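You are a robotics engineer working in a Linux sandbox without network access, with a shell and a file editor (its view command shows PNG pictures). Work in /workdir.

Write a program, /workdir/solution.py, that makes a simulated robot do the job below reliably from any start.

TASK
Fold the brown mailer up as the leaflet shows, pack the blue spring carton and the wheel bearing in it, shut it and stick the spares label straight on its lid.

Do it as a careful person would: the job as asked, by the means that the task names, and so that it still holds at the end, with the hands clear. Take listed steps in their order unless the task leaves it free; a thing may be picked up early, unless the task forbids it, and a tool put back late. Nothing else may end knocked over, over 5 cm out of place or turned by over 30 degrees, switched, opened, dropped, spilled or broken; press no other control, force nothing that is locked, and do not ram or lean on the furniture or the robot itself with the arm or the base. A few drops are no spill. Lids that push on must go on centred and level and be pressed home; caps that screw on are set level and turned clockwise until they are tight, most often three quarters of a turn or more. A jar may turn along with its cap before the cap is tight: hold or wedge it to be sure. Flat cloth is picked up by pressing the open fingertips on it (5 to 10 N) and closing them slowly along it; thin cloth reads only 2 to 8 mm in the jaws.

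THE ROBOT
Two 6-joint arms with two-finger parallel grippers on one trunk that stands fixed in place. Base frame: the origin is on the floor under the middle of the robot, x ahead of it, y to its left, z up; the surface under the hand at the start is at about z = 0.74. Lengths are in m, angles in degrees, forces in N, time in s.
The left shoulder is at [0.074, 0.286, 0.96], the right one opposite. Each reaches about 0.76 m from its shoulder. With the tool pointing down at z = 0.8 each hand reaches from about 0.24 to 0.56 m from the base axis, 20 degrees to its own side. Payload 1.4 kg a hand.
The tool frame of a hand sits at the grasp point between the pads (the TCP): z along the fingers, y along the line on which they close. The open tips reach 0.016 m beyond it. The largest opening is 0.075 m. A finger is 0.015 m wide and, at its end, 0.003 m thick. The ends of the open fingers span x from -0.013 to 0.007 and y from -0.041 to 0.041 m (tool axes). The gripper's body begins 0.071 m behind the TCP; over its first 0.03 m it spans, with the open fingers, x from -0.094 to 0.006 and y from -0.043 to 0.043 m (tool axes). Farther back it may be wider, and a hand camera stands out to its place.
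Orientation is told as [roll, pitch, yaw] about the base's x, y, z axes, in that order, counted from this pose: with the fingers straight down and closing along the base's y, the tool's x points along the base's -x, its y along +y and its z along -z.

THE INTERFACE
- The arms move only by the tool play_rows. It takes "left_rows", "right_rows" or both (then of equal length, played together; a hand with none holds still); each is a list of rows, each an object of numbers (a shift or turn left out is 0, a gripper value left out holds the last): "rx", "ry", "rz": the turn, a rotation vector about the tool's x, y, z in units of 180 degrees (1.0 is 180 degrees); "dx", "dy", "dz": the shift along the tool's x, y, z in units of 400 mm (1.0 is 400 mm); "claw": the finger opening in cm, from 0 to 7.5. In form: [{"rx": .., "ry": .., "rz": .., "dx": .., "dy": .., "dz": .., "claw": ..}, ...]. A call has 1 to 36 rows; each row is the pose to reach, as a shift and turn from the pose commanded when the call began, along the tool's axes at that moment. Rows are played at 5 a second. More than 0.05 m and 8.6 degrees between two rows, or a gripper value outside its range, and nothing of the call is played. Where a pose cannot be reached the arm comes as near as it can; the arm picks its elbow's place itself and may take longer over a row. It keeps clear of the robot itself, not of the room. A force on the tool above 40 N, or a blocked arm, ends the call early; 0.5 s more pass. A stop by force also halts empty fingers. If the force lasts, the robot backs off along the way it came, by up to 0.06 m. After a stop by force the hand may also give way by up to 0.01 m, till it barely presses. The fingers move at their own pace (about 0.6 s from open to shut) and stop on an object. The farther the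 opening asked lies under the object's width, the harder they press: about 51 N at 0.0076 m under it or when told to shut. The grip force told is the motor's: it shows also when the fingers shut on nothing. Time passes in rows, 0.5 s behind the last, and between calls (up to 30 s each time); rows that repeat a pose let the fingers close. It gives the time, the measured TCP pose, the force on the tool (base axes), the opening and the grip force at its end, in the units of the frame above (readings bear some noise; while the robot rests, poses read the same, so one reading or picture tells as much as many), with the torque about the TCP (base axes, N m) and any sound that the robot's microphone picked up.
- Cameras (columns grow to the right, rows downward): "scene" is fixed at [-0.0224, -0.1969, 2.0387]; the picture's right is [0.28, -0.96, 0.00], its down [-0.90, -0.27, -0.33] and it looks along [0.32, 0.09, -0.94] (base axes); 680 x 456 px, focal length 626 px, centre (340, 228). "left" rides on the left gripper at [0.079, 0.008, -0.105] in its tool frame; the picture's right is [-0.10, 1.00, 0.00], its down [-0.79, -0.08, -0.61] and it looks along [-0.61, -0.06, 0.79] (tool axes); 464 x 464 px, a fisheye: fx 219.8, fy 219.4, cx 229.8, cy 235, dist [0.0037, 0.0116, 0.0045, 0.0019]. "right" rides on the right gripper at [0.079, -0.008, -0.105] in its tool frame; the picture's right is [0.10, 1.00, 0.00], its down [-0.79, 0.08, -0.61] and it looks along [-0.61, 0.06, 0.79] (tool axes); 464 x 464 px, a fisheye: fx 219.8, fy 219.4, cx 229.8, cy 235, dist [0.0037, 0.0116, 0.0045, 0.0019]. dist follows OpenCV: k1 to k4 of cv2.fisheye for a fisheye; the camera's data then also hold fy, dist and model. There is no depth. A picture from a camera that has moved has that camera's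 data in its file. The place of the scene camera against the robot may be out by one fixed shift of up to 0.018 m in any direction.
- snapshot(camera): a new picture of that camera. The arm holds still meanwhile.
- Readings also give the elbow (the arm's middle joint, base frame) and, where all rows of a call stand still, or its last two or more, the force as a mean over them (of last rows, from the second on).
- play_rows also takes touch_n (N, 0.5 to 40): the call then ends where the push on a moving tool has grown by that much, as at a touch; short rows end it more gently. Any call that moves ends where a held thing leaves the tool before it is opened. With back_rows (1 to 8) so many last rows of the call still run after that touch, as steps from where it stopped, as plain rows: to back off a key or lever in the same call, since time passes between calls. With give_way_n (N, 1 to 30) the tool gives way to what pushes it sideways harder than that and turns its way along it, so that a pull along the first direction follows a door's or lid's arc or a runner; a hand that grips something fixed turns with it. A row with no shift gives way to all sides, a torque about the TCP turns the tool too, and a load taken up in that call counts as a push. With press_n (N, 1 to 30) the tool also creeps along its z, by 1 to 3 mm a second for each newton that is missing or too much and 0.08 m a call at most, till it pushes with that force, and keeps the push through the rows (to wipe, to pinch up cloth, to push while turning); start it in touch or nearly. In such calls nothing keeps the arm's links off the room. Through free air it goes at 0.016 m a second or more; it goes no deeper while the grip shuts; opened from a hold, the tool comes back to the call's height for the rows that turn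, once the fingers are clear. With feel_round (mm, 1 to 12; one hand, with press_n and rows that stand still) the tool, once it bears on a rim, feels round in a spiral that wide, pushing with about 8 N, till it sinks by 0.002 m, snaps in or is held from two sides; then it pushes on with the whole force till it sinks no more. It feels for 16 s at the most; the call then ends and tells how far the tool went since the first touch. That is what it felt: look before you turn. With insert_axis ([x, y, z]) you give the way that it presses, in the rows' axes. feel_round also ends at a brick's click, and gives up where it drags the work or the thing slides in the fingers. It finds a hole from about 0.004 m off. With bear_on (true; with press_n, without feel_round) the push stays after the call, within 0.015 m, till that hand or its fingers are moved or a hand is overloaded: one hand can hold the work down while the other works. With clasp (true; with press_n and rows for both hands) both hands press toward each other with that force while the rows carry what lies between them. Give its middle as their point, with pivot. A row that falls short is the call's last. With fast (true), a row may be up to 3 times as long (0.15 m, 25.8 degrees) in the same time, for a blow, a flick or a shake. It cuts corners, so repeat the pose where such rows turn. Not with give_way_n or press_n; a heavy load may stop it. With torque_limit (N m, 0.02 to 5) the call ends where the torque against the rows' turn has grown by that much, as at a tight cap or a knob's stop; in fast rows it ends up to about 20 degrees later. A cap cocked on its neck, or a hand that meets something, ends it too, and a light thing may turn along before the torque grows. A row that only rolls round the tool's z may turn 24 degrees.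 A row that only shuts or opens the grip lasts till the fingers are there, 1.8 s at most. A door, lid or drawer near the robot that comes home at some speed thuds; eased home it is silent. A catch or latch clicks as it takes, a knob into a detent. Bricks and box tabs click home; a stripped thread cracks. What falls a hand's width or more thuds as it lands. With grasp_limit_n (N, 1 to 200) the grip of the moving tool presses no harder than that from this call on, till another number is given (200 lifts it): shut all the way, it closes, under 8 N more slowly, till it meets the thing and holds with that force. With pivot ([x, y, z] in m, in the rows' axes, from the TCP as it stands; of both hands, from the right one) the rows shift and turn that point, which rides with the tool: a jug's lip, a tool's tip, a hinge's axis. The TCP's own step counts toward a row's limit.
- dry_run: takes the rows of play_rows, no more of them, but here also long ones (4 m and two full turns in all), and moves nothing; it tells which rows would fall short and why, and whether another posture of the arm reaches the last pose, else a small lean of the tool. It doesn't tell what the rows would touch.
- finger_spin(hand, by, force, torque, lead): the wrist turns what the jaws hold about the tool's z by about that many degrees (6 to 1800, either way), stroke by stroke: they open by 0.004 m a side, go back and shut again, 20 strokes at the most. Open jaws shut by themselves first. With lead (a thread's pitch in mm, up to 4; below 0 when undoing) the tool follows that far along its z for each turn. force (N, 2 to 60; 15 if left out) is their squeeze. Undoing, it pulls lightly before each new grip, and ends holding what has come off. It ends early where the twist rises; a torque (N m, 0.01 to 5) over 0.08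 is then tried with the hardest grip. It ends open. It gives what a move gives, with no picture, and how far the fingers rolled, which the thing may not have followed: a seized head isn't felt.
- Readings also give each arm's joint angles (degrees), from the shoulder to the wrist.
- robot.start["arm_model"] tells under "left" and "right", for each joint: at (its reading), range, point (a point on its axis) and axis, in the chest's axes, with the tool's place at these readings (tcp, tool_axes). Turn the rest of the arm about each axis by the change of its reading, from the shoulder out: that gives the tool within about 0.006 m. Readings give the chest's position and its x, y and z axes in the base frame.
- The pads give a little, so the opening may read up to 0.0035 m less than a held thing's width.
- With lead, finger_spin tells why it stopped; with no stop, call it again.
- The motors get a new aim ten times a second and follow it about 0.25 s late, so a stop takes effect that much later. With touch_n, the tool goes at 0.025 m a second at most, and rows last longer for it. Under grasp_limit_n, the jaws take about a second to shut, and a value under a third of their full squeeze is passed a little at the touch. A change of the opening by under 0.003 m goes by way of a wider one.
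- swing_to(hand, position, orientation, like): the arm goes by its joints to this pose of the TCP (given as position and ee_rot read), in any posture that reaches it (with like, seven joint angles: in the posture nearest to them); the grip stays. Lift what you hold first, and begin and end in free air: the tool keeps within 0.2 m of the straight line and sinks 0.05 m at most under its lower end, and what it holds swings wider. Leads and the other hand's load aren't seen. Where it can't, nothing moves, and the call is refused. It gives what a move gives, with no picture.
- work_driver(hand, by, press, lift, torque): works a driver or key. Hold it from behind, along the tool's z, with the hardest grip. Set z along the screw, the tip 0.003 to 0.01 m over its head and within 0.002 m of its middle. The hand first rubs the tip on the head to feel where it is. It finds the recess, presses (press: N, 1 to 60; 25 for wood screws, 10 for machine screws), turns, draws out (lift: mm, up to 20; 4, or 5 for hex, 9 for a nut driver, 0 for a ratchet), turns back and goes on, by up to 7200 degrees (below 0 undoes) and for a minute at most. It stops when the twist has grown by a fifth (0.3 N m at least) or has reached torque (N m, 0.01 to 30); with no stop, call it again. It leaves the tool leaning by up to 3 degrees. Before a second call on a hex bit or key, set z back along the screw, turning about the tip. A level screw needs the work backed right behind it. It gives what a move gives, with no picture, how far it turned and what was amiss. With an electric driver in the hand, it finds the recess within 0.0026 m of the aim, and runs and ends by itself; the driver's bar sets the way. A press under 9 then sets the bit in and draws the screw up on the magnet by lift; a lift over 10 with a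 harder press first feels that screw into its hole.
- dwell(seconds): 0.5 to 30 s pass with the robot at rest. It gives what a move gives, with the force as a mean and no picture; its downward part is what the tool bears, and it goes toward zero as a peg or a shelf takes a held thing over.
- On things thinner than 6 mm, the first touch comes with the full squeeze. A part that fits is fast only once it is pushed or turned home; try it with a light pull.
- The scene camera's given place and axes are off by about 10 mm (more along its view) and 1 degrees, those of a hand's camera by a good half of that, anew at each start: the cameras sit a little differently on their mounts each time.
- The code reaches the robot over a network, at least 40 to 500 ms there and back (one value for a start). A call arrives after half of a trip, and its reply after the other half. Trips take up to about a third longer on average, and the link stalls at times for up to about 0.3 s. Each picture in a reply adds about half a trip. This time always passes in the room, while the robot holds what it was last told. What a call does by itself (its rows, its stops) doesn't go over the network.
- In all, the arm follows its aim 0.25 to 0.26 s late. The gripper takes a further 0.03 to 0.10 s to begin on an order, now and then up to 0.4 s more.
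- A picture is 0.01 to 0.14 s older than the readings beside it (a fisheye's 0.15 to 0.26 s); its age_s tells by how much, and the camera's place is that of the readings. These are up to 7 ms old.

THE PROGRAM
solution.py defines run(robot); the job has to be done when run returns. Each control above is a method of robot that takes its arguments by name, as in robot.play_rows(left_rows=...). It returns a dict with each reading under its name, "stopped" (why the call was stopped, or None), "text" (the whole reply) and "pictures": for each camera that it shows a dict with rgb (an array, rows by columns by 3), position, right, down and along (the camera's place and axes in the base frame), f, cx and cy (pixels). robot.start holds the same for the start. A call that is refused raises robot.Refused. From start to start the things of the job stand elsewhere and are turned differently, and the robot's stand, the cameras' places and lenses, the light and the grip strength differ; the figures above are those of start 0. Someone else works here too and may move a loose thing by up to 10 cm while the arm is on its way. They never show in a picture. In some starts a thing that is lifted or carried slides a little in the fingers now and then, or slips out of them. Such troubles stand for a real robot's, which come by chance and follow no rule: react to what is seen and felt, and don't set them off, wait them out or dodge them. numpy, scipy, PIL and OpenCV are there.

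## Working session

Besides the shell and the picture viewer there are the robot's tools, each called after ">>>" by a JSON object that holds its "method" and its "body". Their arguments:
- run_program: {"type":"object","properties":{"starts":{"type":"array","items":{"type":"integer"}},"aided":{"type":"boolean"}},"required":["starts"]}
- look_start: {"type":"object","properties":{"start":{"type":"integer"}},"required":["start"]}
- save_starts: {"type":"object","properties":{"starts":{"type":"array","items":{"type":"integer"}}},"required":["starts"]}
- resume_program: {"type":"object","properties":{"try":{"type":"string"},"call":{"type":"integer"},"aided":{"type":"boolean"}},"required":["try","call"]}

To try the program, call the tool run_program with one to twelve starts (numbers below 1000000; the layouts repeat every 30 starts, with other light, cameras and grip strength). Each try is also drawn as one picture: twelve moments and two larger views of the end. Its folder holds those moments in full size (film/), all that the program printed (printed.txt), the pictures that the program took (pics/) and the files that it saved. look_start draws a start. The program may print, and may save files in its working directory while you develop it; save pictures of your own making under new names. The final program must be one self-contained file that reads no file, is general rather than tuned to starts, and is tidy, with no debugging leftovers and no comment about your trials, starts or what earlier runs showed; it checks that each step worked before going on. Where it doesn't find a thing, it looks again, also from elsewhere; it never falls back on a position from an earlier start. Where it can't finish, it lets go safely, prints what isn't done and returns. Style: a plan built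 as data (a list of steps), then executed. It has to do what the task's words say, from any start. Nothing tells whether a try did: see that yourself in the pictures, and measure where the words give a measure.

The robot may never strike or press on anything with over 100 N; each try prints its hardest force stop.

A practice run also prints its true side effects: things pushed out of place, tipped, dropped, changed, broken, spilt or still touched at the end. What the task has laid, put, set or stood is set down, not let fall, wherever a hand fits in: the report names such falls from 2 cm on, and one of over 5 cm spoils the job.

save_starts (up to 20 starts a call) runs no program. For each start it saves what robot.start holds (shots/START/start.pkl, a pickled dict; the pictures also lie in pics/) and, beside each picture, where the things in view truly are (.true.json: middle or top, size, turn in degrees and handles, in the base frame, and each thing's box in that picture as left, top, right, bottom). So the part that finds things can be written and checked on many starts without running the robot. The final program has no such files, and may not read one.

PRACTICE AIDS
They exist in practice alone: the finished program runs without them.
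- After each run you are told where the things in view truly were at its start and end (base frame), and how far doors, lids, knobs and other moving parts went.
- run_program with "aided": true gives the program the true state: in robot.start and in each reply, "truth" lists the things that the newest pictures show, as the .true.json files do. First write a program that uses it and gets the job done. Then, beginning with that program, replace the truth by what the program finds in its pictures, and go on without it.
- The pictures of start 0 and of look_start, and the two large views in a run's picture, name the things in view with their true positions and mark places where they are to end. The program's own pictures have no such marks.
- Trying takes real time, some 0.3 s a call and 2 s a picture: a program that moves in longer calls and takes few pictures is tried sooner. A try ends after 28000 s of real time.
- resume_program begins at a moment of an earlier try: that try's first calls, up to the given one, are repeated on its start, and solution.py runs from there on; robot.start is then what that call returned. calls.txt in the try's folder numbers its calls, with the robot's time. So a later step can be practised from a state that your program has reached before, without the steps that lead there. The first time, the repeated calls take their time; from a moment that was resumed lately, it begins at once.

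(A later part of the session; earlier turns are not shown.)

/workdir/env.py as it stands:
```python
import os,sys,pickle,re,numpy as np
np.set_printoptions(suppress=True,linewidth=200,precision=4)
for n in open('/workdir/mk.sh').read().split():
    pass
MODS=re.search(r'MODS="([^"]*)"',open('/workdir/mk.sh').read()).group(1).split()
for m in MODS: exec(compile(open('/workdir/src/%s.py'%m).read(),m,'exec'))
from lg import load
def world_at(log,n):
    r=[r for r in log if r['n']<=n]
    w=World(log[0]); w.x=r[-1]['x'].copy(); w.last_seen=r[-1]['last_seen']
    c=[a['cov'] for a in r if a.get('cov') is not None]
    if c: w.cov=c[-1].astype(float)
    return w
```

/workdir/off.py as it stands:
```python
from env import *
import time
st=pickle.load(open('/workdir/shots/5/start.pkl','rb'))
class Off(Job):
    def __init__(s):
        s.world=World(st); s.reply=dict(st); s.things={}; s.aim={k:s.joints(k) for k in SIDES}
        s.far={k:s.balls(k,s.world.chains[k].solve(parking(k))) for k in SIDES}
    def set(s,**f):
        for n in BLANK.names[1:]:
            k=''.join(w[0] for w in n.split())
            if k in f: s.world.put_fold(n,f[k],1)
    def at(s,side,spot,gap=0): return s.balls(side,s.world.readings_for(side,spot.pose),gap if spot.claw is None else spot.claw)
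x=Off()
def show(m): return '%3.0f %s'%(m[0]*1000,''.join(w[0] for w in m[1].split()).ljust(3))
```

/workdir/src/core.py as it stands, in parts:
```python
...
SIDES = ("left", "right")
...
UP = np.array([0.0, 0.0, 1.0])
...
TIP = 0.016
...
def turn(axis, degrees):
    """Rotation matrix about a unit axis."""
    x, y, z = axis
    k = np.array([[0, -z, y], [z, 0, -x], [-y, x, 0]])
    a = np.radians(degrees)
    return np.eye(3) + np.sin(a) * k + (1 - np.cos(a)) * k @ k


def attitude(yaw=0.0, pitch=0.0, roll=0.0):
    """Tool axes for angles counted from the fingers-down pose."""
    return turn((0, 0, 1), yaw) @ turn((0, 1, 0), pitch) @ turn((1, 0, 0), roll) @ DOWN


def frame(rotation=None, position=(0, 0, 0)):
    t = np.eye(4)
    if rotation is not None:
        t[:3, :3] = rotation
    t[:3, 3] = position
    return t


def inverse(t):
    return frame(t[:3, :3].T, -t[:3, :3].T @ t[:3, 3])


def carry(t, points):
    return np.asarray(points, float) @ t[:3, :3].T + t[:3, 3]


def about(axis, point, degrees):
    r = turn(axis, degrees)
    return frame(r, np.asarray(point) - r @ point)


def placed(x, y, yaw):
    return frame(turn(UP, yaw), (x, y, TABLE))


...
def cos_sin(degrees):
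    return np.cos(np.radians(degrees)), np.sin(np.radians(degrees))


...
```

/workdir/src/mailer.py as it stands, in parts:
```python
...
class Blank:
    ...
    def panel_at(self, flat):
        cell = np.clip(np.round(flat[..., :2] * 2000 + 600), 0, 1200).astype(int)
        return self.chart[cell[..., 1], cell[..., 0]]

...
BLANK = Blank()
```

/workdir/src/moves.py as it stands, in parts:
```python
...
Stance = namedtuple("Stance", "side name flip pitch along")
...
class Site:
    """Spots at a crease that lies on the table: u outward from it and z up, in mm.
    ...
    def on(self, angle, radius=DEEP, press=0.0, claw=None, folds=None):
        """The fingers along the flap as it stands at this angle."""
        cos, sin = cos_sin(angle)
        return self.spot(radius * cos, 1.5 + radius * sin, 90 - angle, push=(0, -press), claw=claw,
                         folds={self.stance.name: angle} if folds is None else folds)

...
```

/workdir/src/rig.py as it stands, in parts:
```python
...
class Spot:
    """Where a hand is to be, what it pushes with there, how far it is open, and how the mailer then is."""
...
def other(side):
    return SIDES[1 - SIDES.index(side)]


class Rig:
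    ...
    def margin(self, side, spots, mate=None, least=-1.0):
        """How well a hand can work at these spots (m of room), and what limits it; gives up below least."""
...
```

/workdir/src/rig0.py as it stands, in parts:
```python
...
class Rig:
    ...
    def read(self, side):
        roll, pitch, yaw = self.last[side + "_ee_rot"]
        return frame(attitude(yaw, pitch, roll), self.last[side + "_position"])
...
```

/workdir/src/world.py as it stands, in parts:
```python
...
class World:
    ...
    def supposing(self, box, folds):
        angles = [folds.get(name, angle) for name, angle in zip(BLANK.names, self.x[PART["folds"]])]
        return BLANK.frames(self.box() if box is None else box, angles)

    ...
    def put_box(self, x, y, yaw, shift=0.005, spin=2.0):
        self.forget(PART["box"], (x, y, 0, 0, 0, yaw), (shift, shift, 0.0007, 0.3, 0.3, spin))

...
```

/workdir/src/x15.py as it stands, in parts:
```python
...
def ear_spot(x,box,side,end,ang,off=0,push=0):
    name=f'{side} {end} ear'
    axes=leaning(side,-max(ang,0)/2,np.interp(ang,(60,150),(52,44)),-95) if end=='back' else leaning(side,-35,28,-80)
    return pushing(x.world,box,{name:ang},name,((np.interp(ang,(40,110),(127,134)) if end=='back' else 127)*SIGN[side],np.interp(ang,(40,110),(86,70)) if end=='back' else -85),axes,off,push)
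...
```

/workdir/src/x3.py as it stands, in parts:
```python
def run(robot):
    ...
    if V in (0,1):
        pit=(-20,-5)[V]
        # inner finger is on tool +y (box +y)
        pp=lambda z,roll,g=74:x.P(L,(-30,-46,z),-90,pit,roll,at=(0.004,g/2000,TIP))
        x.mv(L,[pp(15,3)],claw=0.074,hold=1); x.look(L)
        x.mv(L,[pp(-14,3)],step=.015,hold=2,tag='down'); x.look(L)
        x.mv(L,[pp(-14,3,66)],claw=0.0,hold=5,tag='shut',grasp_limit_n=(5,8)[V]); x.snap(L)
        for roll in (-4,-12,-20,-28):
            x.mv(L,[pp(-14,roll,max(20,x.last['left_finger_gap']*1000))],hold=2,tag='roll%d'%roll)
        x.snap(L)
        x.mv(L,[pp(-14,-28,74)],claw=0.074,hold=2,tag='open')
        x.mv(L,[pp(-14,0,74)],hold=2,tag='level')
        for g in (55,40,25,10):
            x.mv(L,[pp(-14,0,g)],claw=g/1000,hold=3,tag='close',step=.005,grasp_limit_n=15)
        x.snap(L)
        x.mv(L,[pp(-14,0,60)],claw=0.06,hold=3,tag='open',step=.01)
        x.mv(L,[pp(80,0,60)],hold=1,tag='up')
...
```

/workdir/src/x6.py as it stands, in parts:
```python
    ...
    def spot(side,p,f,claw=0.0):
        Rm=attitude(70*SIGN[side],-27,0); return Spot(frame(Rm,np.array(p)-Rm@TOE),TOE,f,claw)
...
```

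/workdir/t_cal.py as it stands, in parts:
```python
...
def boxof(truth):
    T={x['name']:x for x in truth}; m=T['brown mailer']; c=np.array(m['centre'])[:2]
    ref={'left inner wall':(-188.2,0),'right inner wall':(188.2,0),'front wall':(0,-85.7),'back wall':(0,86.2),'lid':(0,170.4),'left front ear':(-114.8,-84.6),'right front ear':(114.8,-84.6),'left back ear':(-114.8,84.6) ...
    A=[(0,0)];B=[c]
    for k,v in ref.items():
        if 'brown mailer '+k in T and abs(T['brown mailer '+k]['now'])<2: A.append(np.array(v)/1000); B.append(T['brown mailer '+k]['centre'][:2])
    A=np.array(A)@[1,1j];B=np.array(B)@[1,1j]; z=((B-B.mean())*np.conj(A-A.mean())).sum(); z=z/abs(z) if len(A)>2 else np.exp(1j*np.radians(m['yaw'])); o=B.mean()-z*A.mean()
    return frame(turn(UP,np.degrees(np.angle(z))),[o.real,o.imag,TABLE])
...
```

View /workdir/v/a.png

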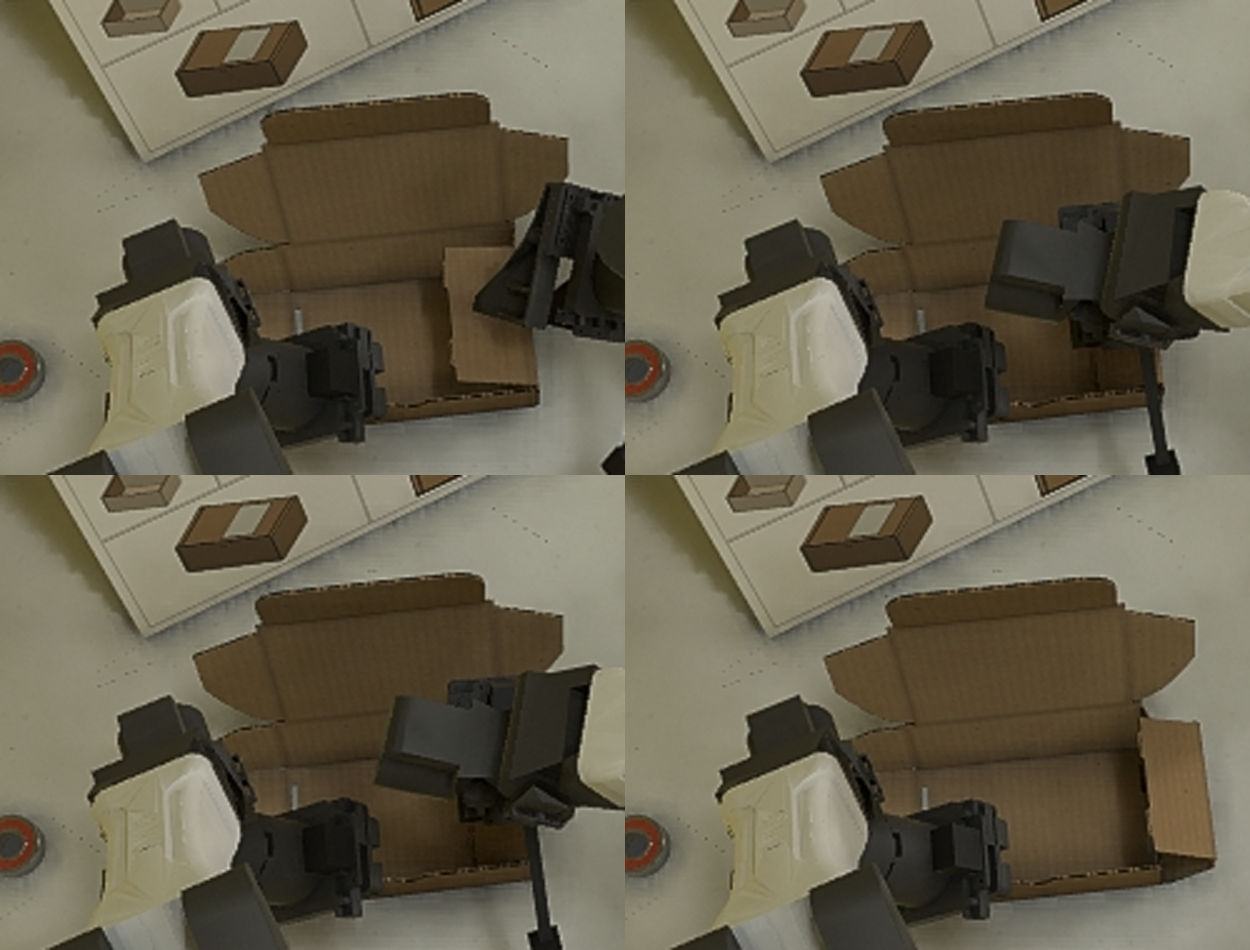

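```bash
cd /workdir
cat > src/y1.py <<'E'
SKIN=np.array([(x, f*(3+0.25*s), 16-s) for s in range(0,76,2) for f in (-1,0,1) for x in np.linspace(6,-2-0.77*s,5)])/1000
SIGN={'left':-1,'right':1}
def leaning(side,toward,lean,camera):
    toward,camera=(toward,camera) if side=='right' else (180-toward,180-camera)
    c,s=cos_sin(toward); return turn((-s,c,0),lean)@attitude(camera+180)
def pushing(w,box,folds,name,flat,axes,off=0,push=0):
    k=BLANK.index[name]; P=w.supposing(box,folds)[k]; A=box[:3,:3]@axes
    pose=frame(A,carry(P,(*np.array(flat)/1000,0))-A@(0.002,0,TIP))
    loc=carry(inverse(P)@pose,SKIN); over=BLANK.panel_at(loc)==k; d=loc[over,2].max()+off/1000
    sp=Spot(frame(None,-d*P[:3,2])@pose,force=push*P[:3,2],claw=0,box=box,folds=folds,touch=(name,)); sp.info=(d*1000,*loc[over][loc[over,2].argmax(),:2]*1000); return sp
def lid_grip(w,box,side,wall,lean=40,back=0,claw=None,force=(0,0,0),folds={},at=(52,197)):
    folds={'back wall':wall,'lid':0,**folds}; P=w.supposing(box,folds)[BLANK.index['lid']]; s=SIGN[side]; c,n=cos_sin(lean)
    z=np.array([-s*n,-c,0]); xx=np.array([s*c,-n,0]); A=np.c_[xx,np.cross(z,xx),z]
    pose=P@frame(A,np.array([s*at[0],at[1],1.5])/1000-A@(0.002,0,TIP+back/1000))
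    return Spot(pose,force=box[:3,:3]@force,claw=None if claw is None else claw/1000,box=box,folds=folds,touch=('lid','tuck flap',f'{side} lid wing'))
def tipped(box,side,t): return box@about((0,SIGN[side],0),(SIGN[side]*.0933,0,.0015),t)
def wall_site(box,side,pitch): return Site(box,Stance(side,f'{side} outer wall',-SIGN[side],pitch,0))
def wspot(box,side,u,z,lean,finger,gap,folds,push=(0,0),claw=None,pitch=-32):
    names=[f'{side} {n}' for n in ('outer wall','wall top','inner wall')]
    sp=wall_site(box,side,pitch).spot(u,z,lean,finger,gap,push,gap if claw is None else claw,dict(zip(names,folds))); sp.touch=names+[f'{side} front ear',f'{side} back ear']; return sp
E
cat > t_c.py <<'E'
from off import *
exec(open('src/y1.py').read())
L,R=SIDES
x.reply['right_finger_gap']=x.reply['left_finger_gap']=0
def ear_spot(box,side,end,ang,off=0,wall=84):
    name=f'{side} {end} ear'
    if end=='back': return pushing(x.world,box,{name:ang,'back wall':wall},name,(127*SIGN[side],86),leaning(side,-max(ang,0)/2,52,-95),off)
    return pushing(x.world,box,{name:ang},name,(132*SIGN[side],-70),leaning(side,np.interp(ang,(0,90,166),(-50,0,25)),np.interp(ang,(0,90,166),(35,28,35)),np.interp(ang,(0,90,166),(-60,-45,0))),off)
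for xc in (.40,.44,.47):
 for yc in (0,.1,.2):
  for yaw in (-70,-90,-110):
    box=placed(xc,yc,yaw); x.world.put_box(xc,yc,yaw); x.set(fw=87,bw=86,tf=5,rfe=0,rbe=0)
    h=max((x.margin(L,[lid_grip(x.world,box,L,86,le,claw=3,force=(0,0,-8)),lid_grip(x.world,box,L,75,le,50,claw=30)]),le) for le in (30,40,50))
    t=x.margin(L,[lid_grip(x.world,tipped(box,L,22),L,88,h[1],claw=3,folds={'left outer wall':22})])
    mate=x.at(L,lid_grip(x.world,box,L,86,h[1],claw=3))
    eb=x.margin(R,[ear_spot(box,R,'back',a,12*(a==0)) for a in (0,30,60,90,130,165)],mate); x.set(rbe=90)
    ef=x.margin(R,[ear_spot(box,R,'front',a,12*(a==0)) for a in (0,30,60,90,130,165)],mate); x.set(rfe=90,bw=90)
    ro=x.margin(R,[wspot(box,R,78,72,40,0,0,(45,0,0)),wspot(box,R,3,94,45,-1,60,(90,0,0)),wspot(box,R,2.5,35,45,1,60,(90,35,35)),wspot(box,R,2.5,28,15,1,46,(90,62,62)),wspot(box,R,2.5,22,0,1,40,(90,72,72))],mate)
    print(xc,yc,yaw,'hold',show(h[0]),h[1],'tilt',show(t),'earB',show(eb),'earF',show(ef),'roll',show(ro))
E
python t_c.py
```

```text
0.4 0 -70 hold  23 tf  50 tilt  24 tf  earB  -2 j4  earF -14 l   roll  21 l  
0.4 0 -90 hold  11 j4  50 tilt  13 j5  earB  22 bw  earF -18 tf  roll  21 l  
0.4 0 -110 hold -42 j4  30 tilt -14 j4  earB  20 j3  earF -40 t   roll  -5 j3 
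0.4 0.1 -70 hold  24 tf  50 tilt  13 j5  earB  -0 j3  earF -17 tf  roll  21 l  
0.4 0.1 -90 hold -24 j4  50 tilt  -3 j6  earB  22 bw  earF -17 tf  roll  21 l  
0.4 0.1 -110 hold -54 j4  30 tilt -41 j4  earB  22 bw  earF -40 t   roll  15 j3 
0.4 0.2 -70 hold  11 j4  50 tilt  -2 j6  earB  -0 j3  earF  -4 rlw roll  21 l  
0.4 0.2 -90 hold -55 j4  30 tilt  -2 j4  earB  22 bw  earF -16 tf  roll  21 rlw
0.4 0.2 -110 hold -64 j4  30 tilt -76 j4  earB  22 bw  earF -40 t   roll  18 t  
0.44 0 -70 hold  23 tf  50 tilt  24 tf  earB  -4 j4  earF -13 rlw roll  21 l  
0.44 0 -90 hold -17 j4  50 tilt  12 j5  earB  22 bw  earF -18 tf  roll  21 l  
0.44 0 -110 hold -41 j4  30 tilt -33 j4  earB  22 bw  earF -16 tf  roll  12 j3 
0.44 0.1 -70 hold  24 tf  50 tilt  14 j5  earB  -0 j3  earF -16 l   roll  21 l  
0.44 0.1 -90 hold -40 j4  30 tilt  11 tf  earB  22 bw  earF -16 tf  roll  21 l  
0.44 0.1 -110 hold -53 j4  30 tilt -56 j4  earB  22 bw  earF -12 l   roll  21 rlw
0.44 0.2 -70 hold  -1 j4  50 tilt  13 j6  earB  -0 j3  earF  -0 j3  roll  21 l  
0.44 0.2 -90 hold -52 j4  30 tilt -17 j4  earB  22 bw  earF -17 tf  roll  21 rlw
0.44 0.2 -110 hold -62 j4  30 tilt -73 j4  earB  22 bw  earF -12 l   roll  21 rlw
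0.47 0 -70 hold  23 tf  50 tilt  24 tf  earB  -5 j4  earF -13 rlw roll  21 l  
0.47 0 -90 hold -16 j4  50 tilt  12 j5  earB  22 bw  earF -18 tf  roll  21 l  
0.47 0 -110 hold -41 j4  30 tilt -33 j4  earB  20 oa  earF -17 tf  roll   1 oa 
0.47 0.1 -70 hold  24 tf  50 tilt  15 j5  earB  -0 j3  earF  -7 rlw roll  21 l  
0.47 0.1 -90 hold -39 j4  30 tilt  11 tf  earB  22 bw  earF -15 tf  roll  21 l  
0.47 0.1 -110 hold -51 j4  30 tilt -54 j4  earB  22 bw  earF -12 l   roll   7 oa 
0.47 0.2 -70 hold -26 j4  50 tilt  14 j5  earB  -0 j3  earF  -0 j3  roll  21 l  
0.47 0.2 -90 hold -50 j4  30 tilt -49 j4  earB  -0 j3  earF  -4 rlw roll  21 l  
0.47 0.2 -110 hold -60 j4  30 tilt -71 j4  earB  22 bw  earF -12 l   roll  -0 j3 
```

```bash
cd /workdir && cat >> src/y1.py <<'E'
def end_grip(w,box,side,wall,lean=50,back=0,claw=None,force=(0,0,0),folds={},at=(77,92)):
    folds={'back wall':wall,**folds}; P=w.supposing(box,folds)[BLANK.index['back wall']]; s=SIGN[side]; c,n=cos_sin(lean)
    z=np.array([-s*n,-c,0]); xx=-np.array([s*c,-n,0]); A=np.c_[xx,np.cross(z,xx),z]
    pose=P@frame(A,np.array([s*at[0],at[1],1.5])/1000-A@(0.002,0,TIP+back/1000))
    return Spot(pose,force=box[:3,:3]@force,claw=None if claw is None else claw/1000,box=box,folds=folds,touch=('back wall','lid',f'{side} back ear',f'{side} lid wing'))
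E
cat > t_c.py <<'E'
from off import *
exec(open('src/y1.py').read())
L,R=SIDES
x.reply['right_finger_gap']=x.reply['left_finger_gap']=0
def ear_spot(box,side,end,ang,off=0,wall=84):
    name=f'{side} {end} ear'
    return pushing(x.world,box,{name:ang,'back wall':wall},name,(127*SIGN[side],86),leaning(side,-max(ang,0)/2,52,-95),off)
for xc in (.43,):
 for yc in (-.1,0,.1,.2):
  for yaw in (-60,-70,-80,-90,-100,-110):
    box=placed(xc,yc,yaw); x.world.put_box(xc,yc,yaw); x.set(fw=87,bw=86,tf=5,rfe=0,rbe=0)
    h=max((x.margin(L,[lid_grip(x.world,box,L,86,le,claw=3,force=(0,0,-8),at=at),lid_grip(x.world,box,L,75,le,50,claw=30,at=at)]),le) for le,at in ((50,(52,197)),(60,(58,190)),(70,(62,185)),(78,(64,180))))
    e=max((x.margin(L,[end_grip(x.world,box,L,86,le,claw=3,force=(0,0,-8)),end_grip(x.world,box,L,75,le,60,claw=30)]),le) for le in (44,50,54))
    eb=x.margin(R,[ear_spot(box,R,'back',a,12*(a==0)) for a in (0,30,60,90,130,165)])
    print(xc,yc,yaw,'lid',show(h[0]),h[1],'end',show(e[0]),e[1],'earB',show(eb))
E
python t_c.py
```

```text
0.43 -0.1 -60 lid  23 tf  50 end -162 j6  54 earB -35 j4 
0.43 -0.1 -70 lid  25 s   60 end -194 j6  54 earB -24 j4 
0.43 -0.1 -80 lid  27 s   60 end -27 j6  44 earB -11 j4 
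0.43 -0.1 -90 lid  29 s   60 end  -0 j6  44 earB  22 bw 
0.43 -0.1 -100 lid  -0 j3  70 end  -0 j3  54 earB  22 bw 
0.43 -0.1 -110 lid -26 j4  50 end -16 j4  50 earB  22 j3 
0.43 0 -60 lid  29 s   60 end -195 j6  50 earB -18 j4 
0.43 0 -70 lid  31 s   60 end -21 j6  44 earB  -3 j4 
0.43 0 -80 lid  32 llw 60 end   5 j6  50 earB  -0 j3 
0.43 0 -90 lid  15 j5  70 end   9 llw 50 earB  22 bw 
0.43 0 -100 lid -33 j4  50 end -21 j4  44 earB  22 bw 
0.43 0 -110 lid -47 j4  50 end -32 j4  44 earB  22 bw 
0.43 0.1 -60 lid  32 llw 60 end  -7 j6  44 earB  -0 j3 
0.43 0.1 -70 lid  32 llw 60 end   9 llw 50 earB  -0 j3 
0.43 0.1 -80 lid  19 j4  60 end   9 llw 50 earB  -0 j3 
0.43 0.1 -90 lid -43 j4  50 end   9 j4  50 earB  22 bw 
0.43 0.1 -100 lid -55 j4  50 end -37 j4  44 earB  22 bw 
0.43 0.1 -110 lid -66 j4  50 end -45 j4  44 earB  22 bw 
0.43 0.2 -60 lid  32 llw 60 end   9 llw 50 earB  -0 j3 
0.43 0.2 -70 lid   6 j4  60 end   9 llw 50 earB  -0 j3 
0.43 0.2 -80 lid -53 j4  60 end   6 j4  50 earB  -0 j3 
0.43 0.2 -90 lid -64 j4  50 end -43 j4  44 earB  22 bw 
0.43 0.2 -100 lid -72 j4  50 end -49 j4  44 earB  22 bw 
0.43 0.2 -110 lid -80 j4  50 end -54 j4  44 earB  22 bw 
```

```bash
cd /workdir && cat >> src/y1.py <<'E'
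def ear_spot(w,box,side,end,ang,off=0,push=0,wall=None):
    name=f'{side} {end} ear'; folds={name:ang} if wall is None else {name:ang,f'{end} wall':wall}
    axes=leaning(side,-max(ang,0)/2,52,-95) if end=='back' else leaning(side,-35,28,-80)
    return pushing(w,box,folds,name,(127*SIGN[side],86 if end=='back' else -85),axes,off,push)
def holder(side,pitch=-35): return Stance(side,'front wall',SIGN[side],pitch,-55)
def hold(box,side,press=0,lift=0,pitch=-35): return Site(frame(None,lift/1000*UP)@box,holder(side,pitch)).on(87,press=press)
def tilted(box,side,t,f=1.5,pitch=-35):
    sp=Site(tipped(box,side,t),holder(other(side),pitch)).on(87,folds={f'{side} outer wall':t}); sp.force=-f*UP; return sp
def up_spot(box,side,a,a0=28,r=100,f=1.2):
    c,s=cos_sin(a); return wspot(box,side,r*c+4*s,r*s-4*c,np.interp(a,(40,88),(35,45)),0,0,(max(a0,a+5),0,0),(-f*s,f*c))
def roll_path(box,R): return [up_spot(box,R,18,r=145),up_spot(box,R,45),wspot(box,R,3,94,45,-1,60,(90,0,0)),wspot(box,R,2.5,35,45,1,60,(90,35,35)),wspot(box,R,2.5,28,15,1,46,(90,62,62)),wspot(box,R,2.5,22,0,1,40,(90,72,72))]
E
cat > t_c.py <<'E'
from off import *
exec(open('src/y1.py').read())
L,R=SIDES; w=x.world
x.reply['right_finger_gap']=x.reply['left_finger_gap']=0
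for W,H in ((L,R),(R,L)):
 print(W)
 for xc in (.36,.44):
  for yc in (.05,.15,.25):
   for yaw in (-60,-75,-90,-105,-120):
    box=placed(xc,yc,yaw); x.world.put_box(xc,yc,yaw); x.set(fw=87,bw=86,tf=15,rfe=0,rbe=0,lfe=0,lbe=0); k=W[0]
    lid=lambda wall,**kw:lid_grip(w,box,H,wall,60,at=(58,190),**kw)
    h=x.margin(H,[lid(88,claw=3,force=(0,0,-8)),lid(78,back=55,claw=36)]) if W==L else (1,'x')
    m1=x.at(H,lid(86,claw=3)) if W==L else x.at(H,hold(box,H)); m2=x.at(H,hold(box,H))
    fh=x.margin(H,[hold(box,H,10)])
    eb=x.margin(W,[ear_spot(w,box,W,'back',a,12*(a==0),wall=86) for a in (0,30,60,90,130,165)],m1); x.set(**{k+'be':90})
    ef=x.margin(W,[ear_spot(w,box,W,'front',a,12*(a==0)) for a in (0,30,60,90,130,165)],m2); x.set(**{k+'fe':90})
    t=x.margin(H,[tilted(box,W,a) for a in (30,58)])
    ro=x.margin(W,roll_path(box,W),m1)
    if min(h,fh,eb,ef,ro)[0]>.002 or t[0]>.01 and ro[0]>.01: print(xc,yc,yaw,'lid',show(h),'front',show(fh),'earB',show(eb),'earF',show(ef),'tilt',show(t),'roll',show(ro))
E
python t_c.py
```

```text
left
0.36 0.05 -105 lid  30 s   front  29 s   earB  22 bw  earF  15 llw tilt -47 j4  roll  31 llw
0.44 0.05 -90 lid  31 s   front  30 rfe earB  22 bw  earF  15 llw tilt -41 j4  roll  31 llw
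right
0.36 0.05 -75 lid 1000 x   front  28 j3  earB  22 bw  earF  15 rlw tilt -50 j4  roll  28 oa 
0.36 0.15 -75 lid 1000 x   front  14 j3  earB  22 bw  earF  15 rlw tilt   8 j4  roll  28 oa 
0.36 0.15 -90 lid 1000 x   front  29 lfe earB  22 bw  earF -17 t   tilt  25 j4  roll  25 oa 
0.36 0.25 -60 lid 1000 x   front   3 t   earB  -0 j3  earF  15 rlw tilt  18 j4  roll  28 oa 
0.36 0.25 -75 lid 1000 x   front  24 j3  earB  -0 j3  earF  15 rlw tilt  29 lfe roll  28 oa 
0.36 0.25 -90 lid 1000 x   front  15 j6  earB  22 bw  earF -17 t   tilt  29 lfe roll  22 oa 
0.44 0.05 -90 lid 1000 x   front  29 lfe earB  22 bw  earF  15 rlw tilt -42 j4  roll  28 oa 
0.44 0.05 -105 lid 1000 x   front  29 lfe earB  22 bw  earF  15 rlw tilt   1 j4  roll  16 j3 
0.44 0.15 -90 lid 1000 x   front  29 lfe earB  22 bw  earF  15 rlw tilt  13 j4  roll  28 oa 
0.44 0.15 -105 lid 1000 x   front  26 j6  earB  22 bw  earF  15 rlw tilt  29 lfe roll  20 oa 
```

```bash
cd /workdir; ls; ls src runs
```

```text
__pycache__
env.py
fake.py
geo.py
lg.py
mk.sh
off.py
pics
rs.py
runs
shots
solution.py
src
start0
t_a.py
t_b.py
t_c.py
t_c0.py
t_cal.py
t_cal2.py
t_ekf.py
t_hand.py
t_kp.py
t_lay.py
t_rect.py
t_tip.py
t_ws.py
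v
runs:
003_start15
004_start12
004_start16
004_start6
004_start7
005_start37
005_start67
005_start7
005_start97
006_start107
006_start17
006_start47
006_start77
007_start107
007_start17
007_start47
007_start77
008_start47
008_start7
009_start5
009_start7
010_start3
010_start33
010_start63
011_start3
011_start33
012_start35
012_start5
013_start35
013_start5
014_start35
014_start5
015_start35
015_start5
016_start35
016_start5
017_start35
017_start5
018_start5
019_start5
020_start5
021_start5
022_start5
023_start5

src:
clear.py
core.py
exp.py
flat0.py
lab.py
mailer.py
moves.py
rig.py
rig0.py
sight.py
tips.py
world.py
x0.py
x1.py
x10.py
x11.py
x12.py
x13.py
x14.py
x15.py
x2.py
x3.py
x4.py
x5.py
x6.py
x7.py
x8.py
x9.py
y1.py
```

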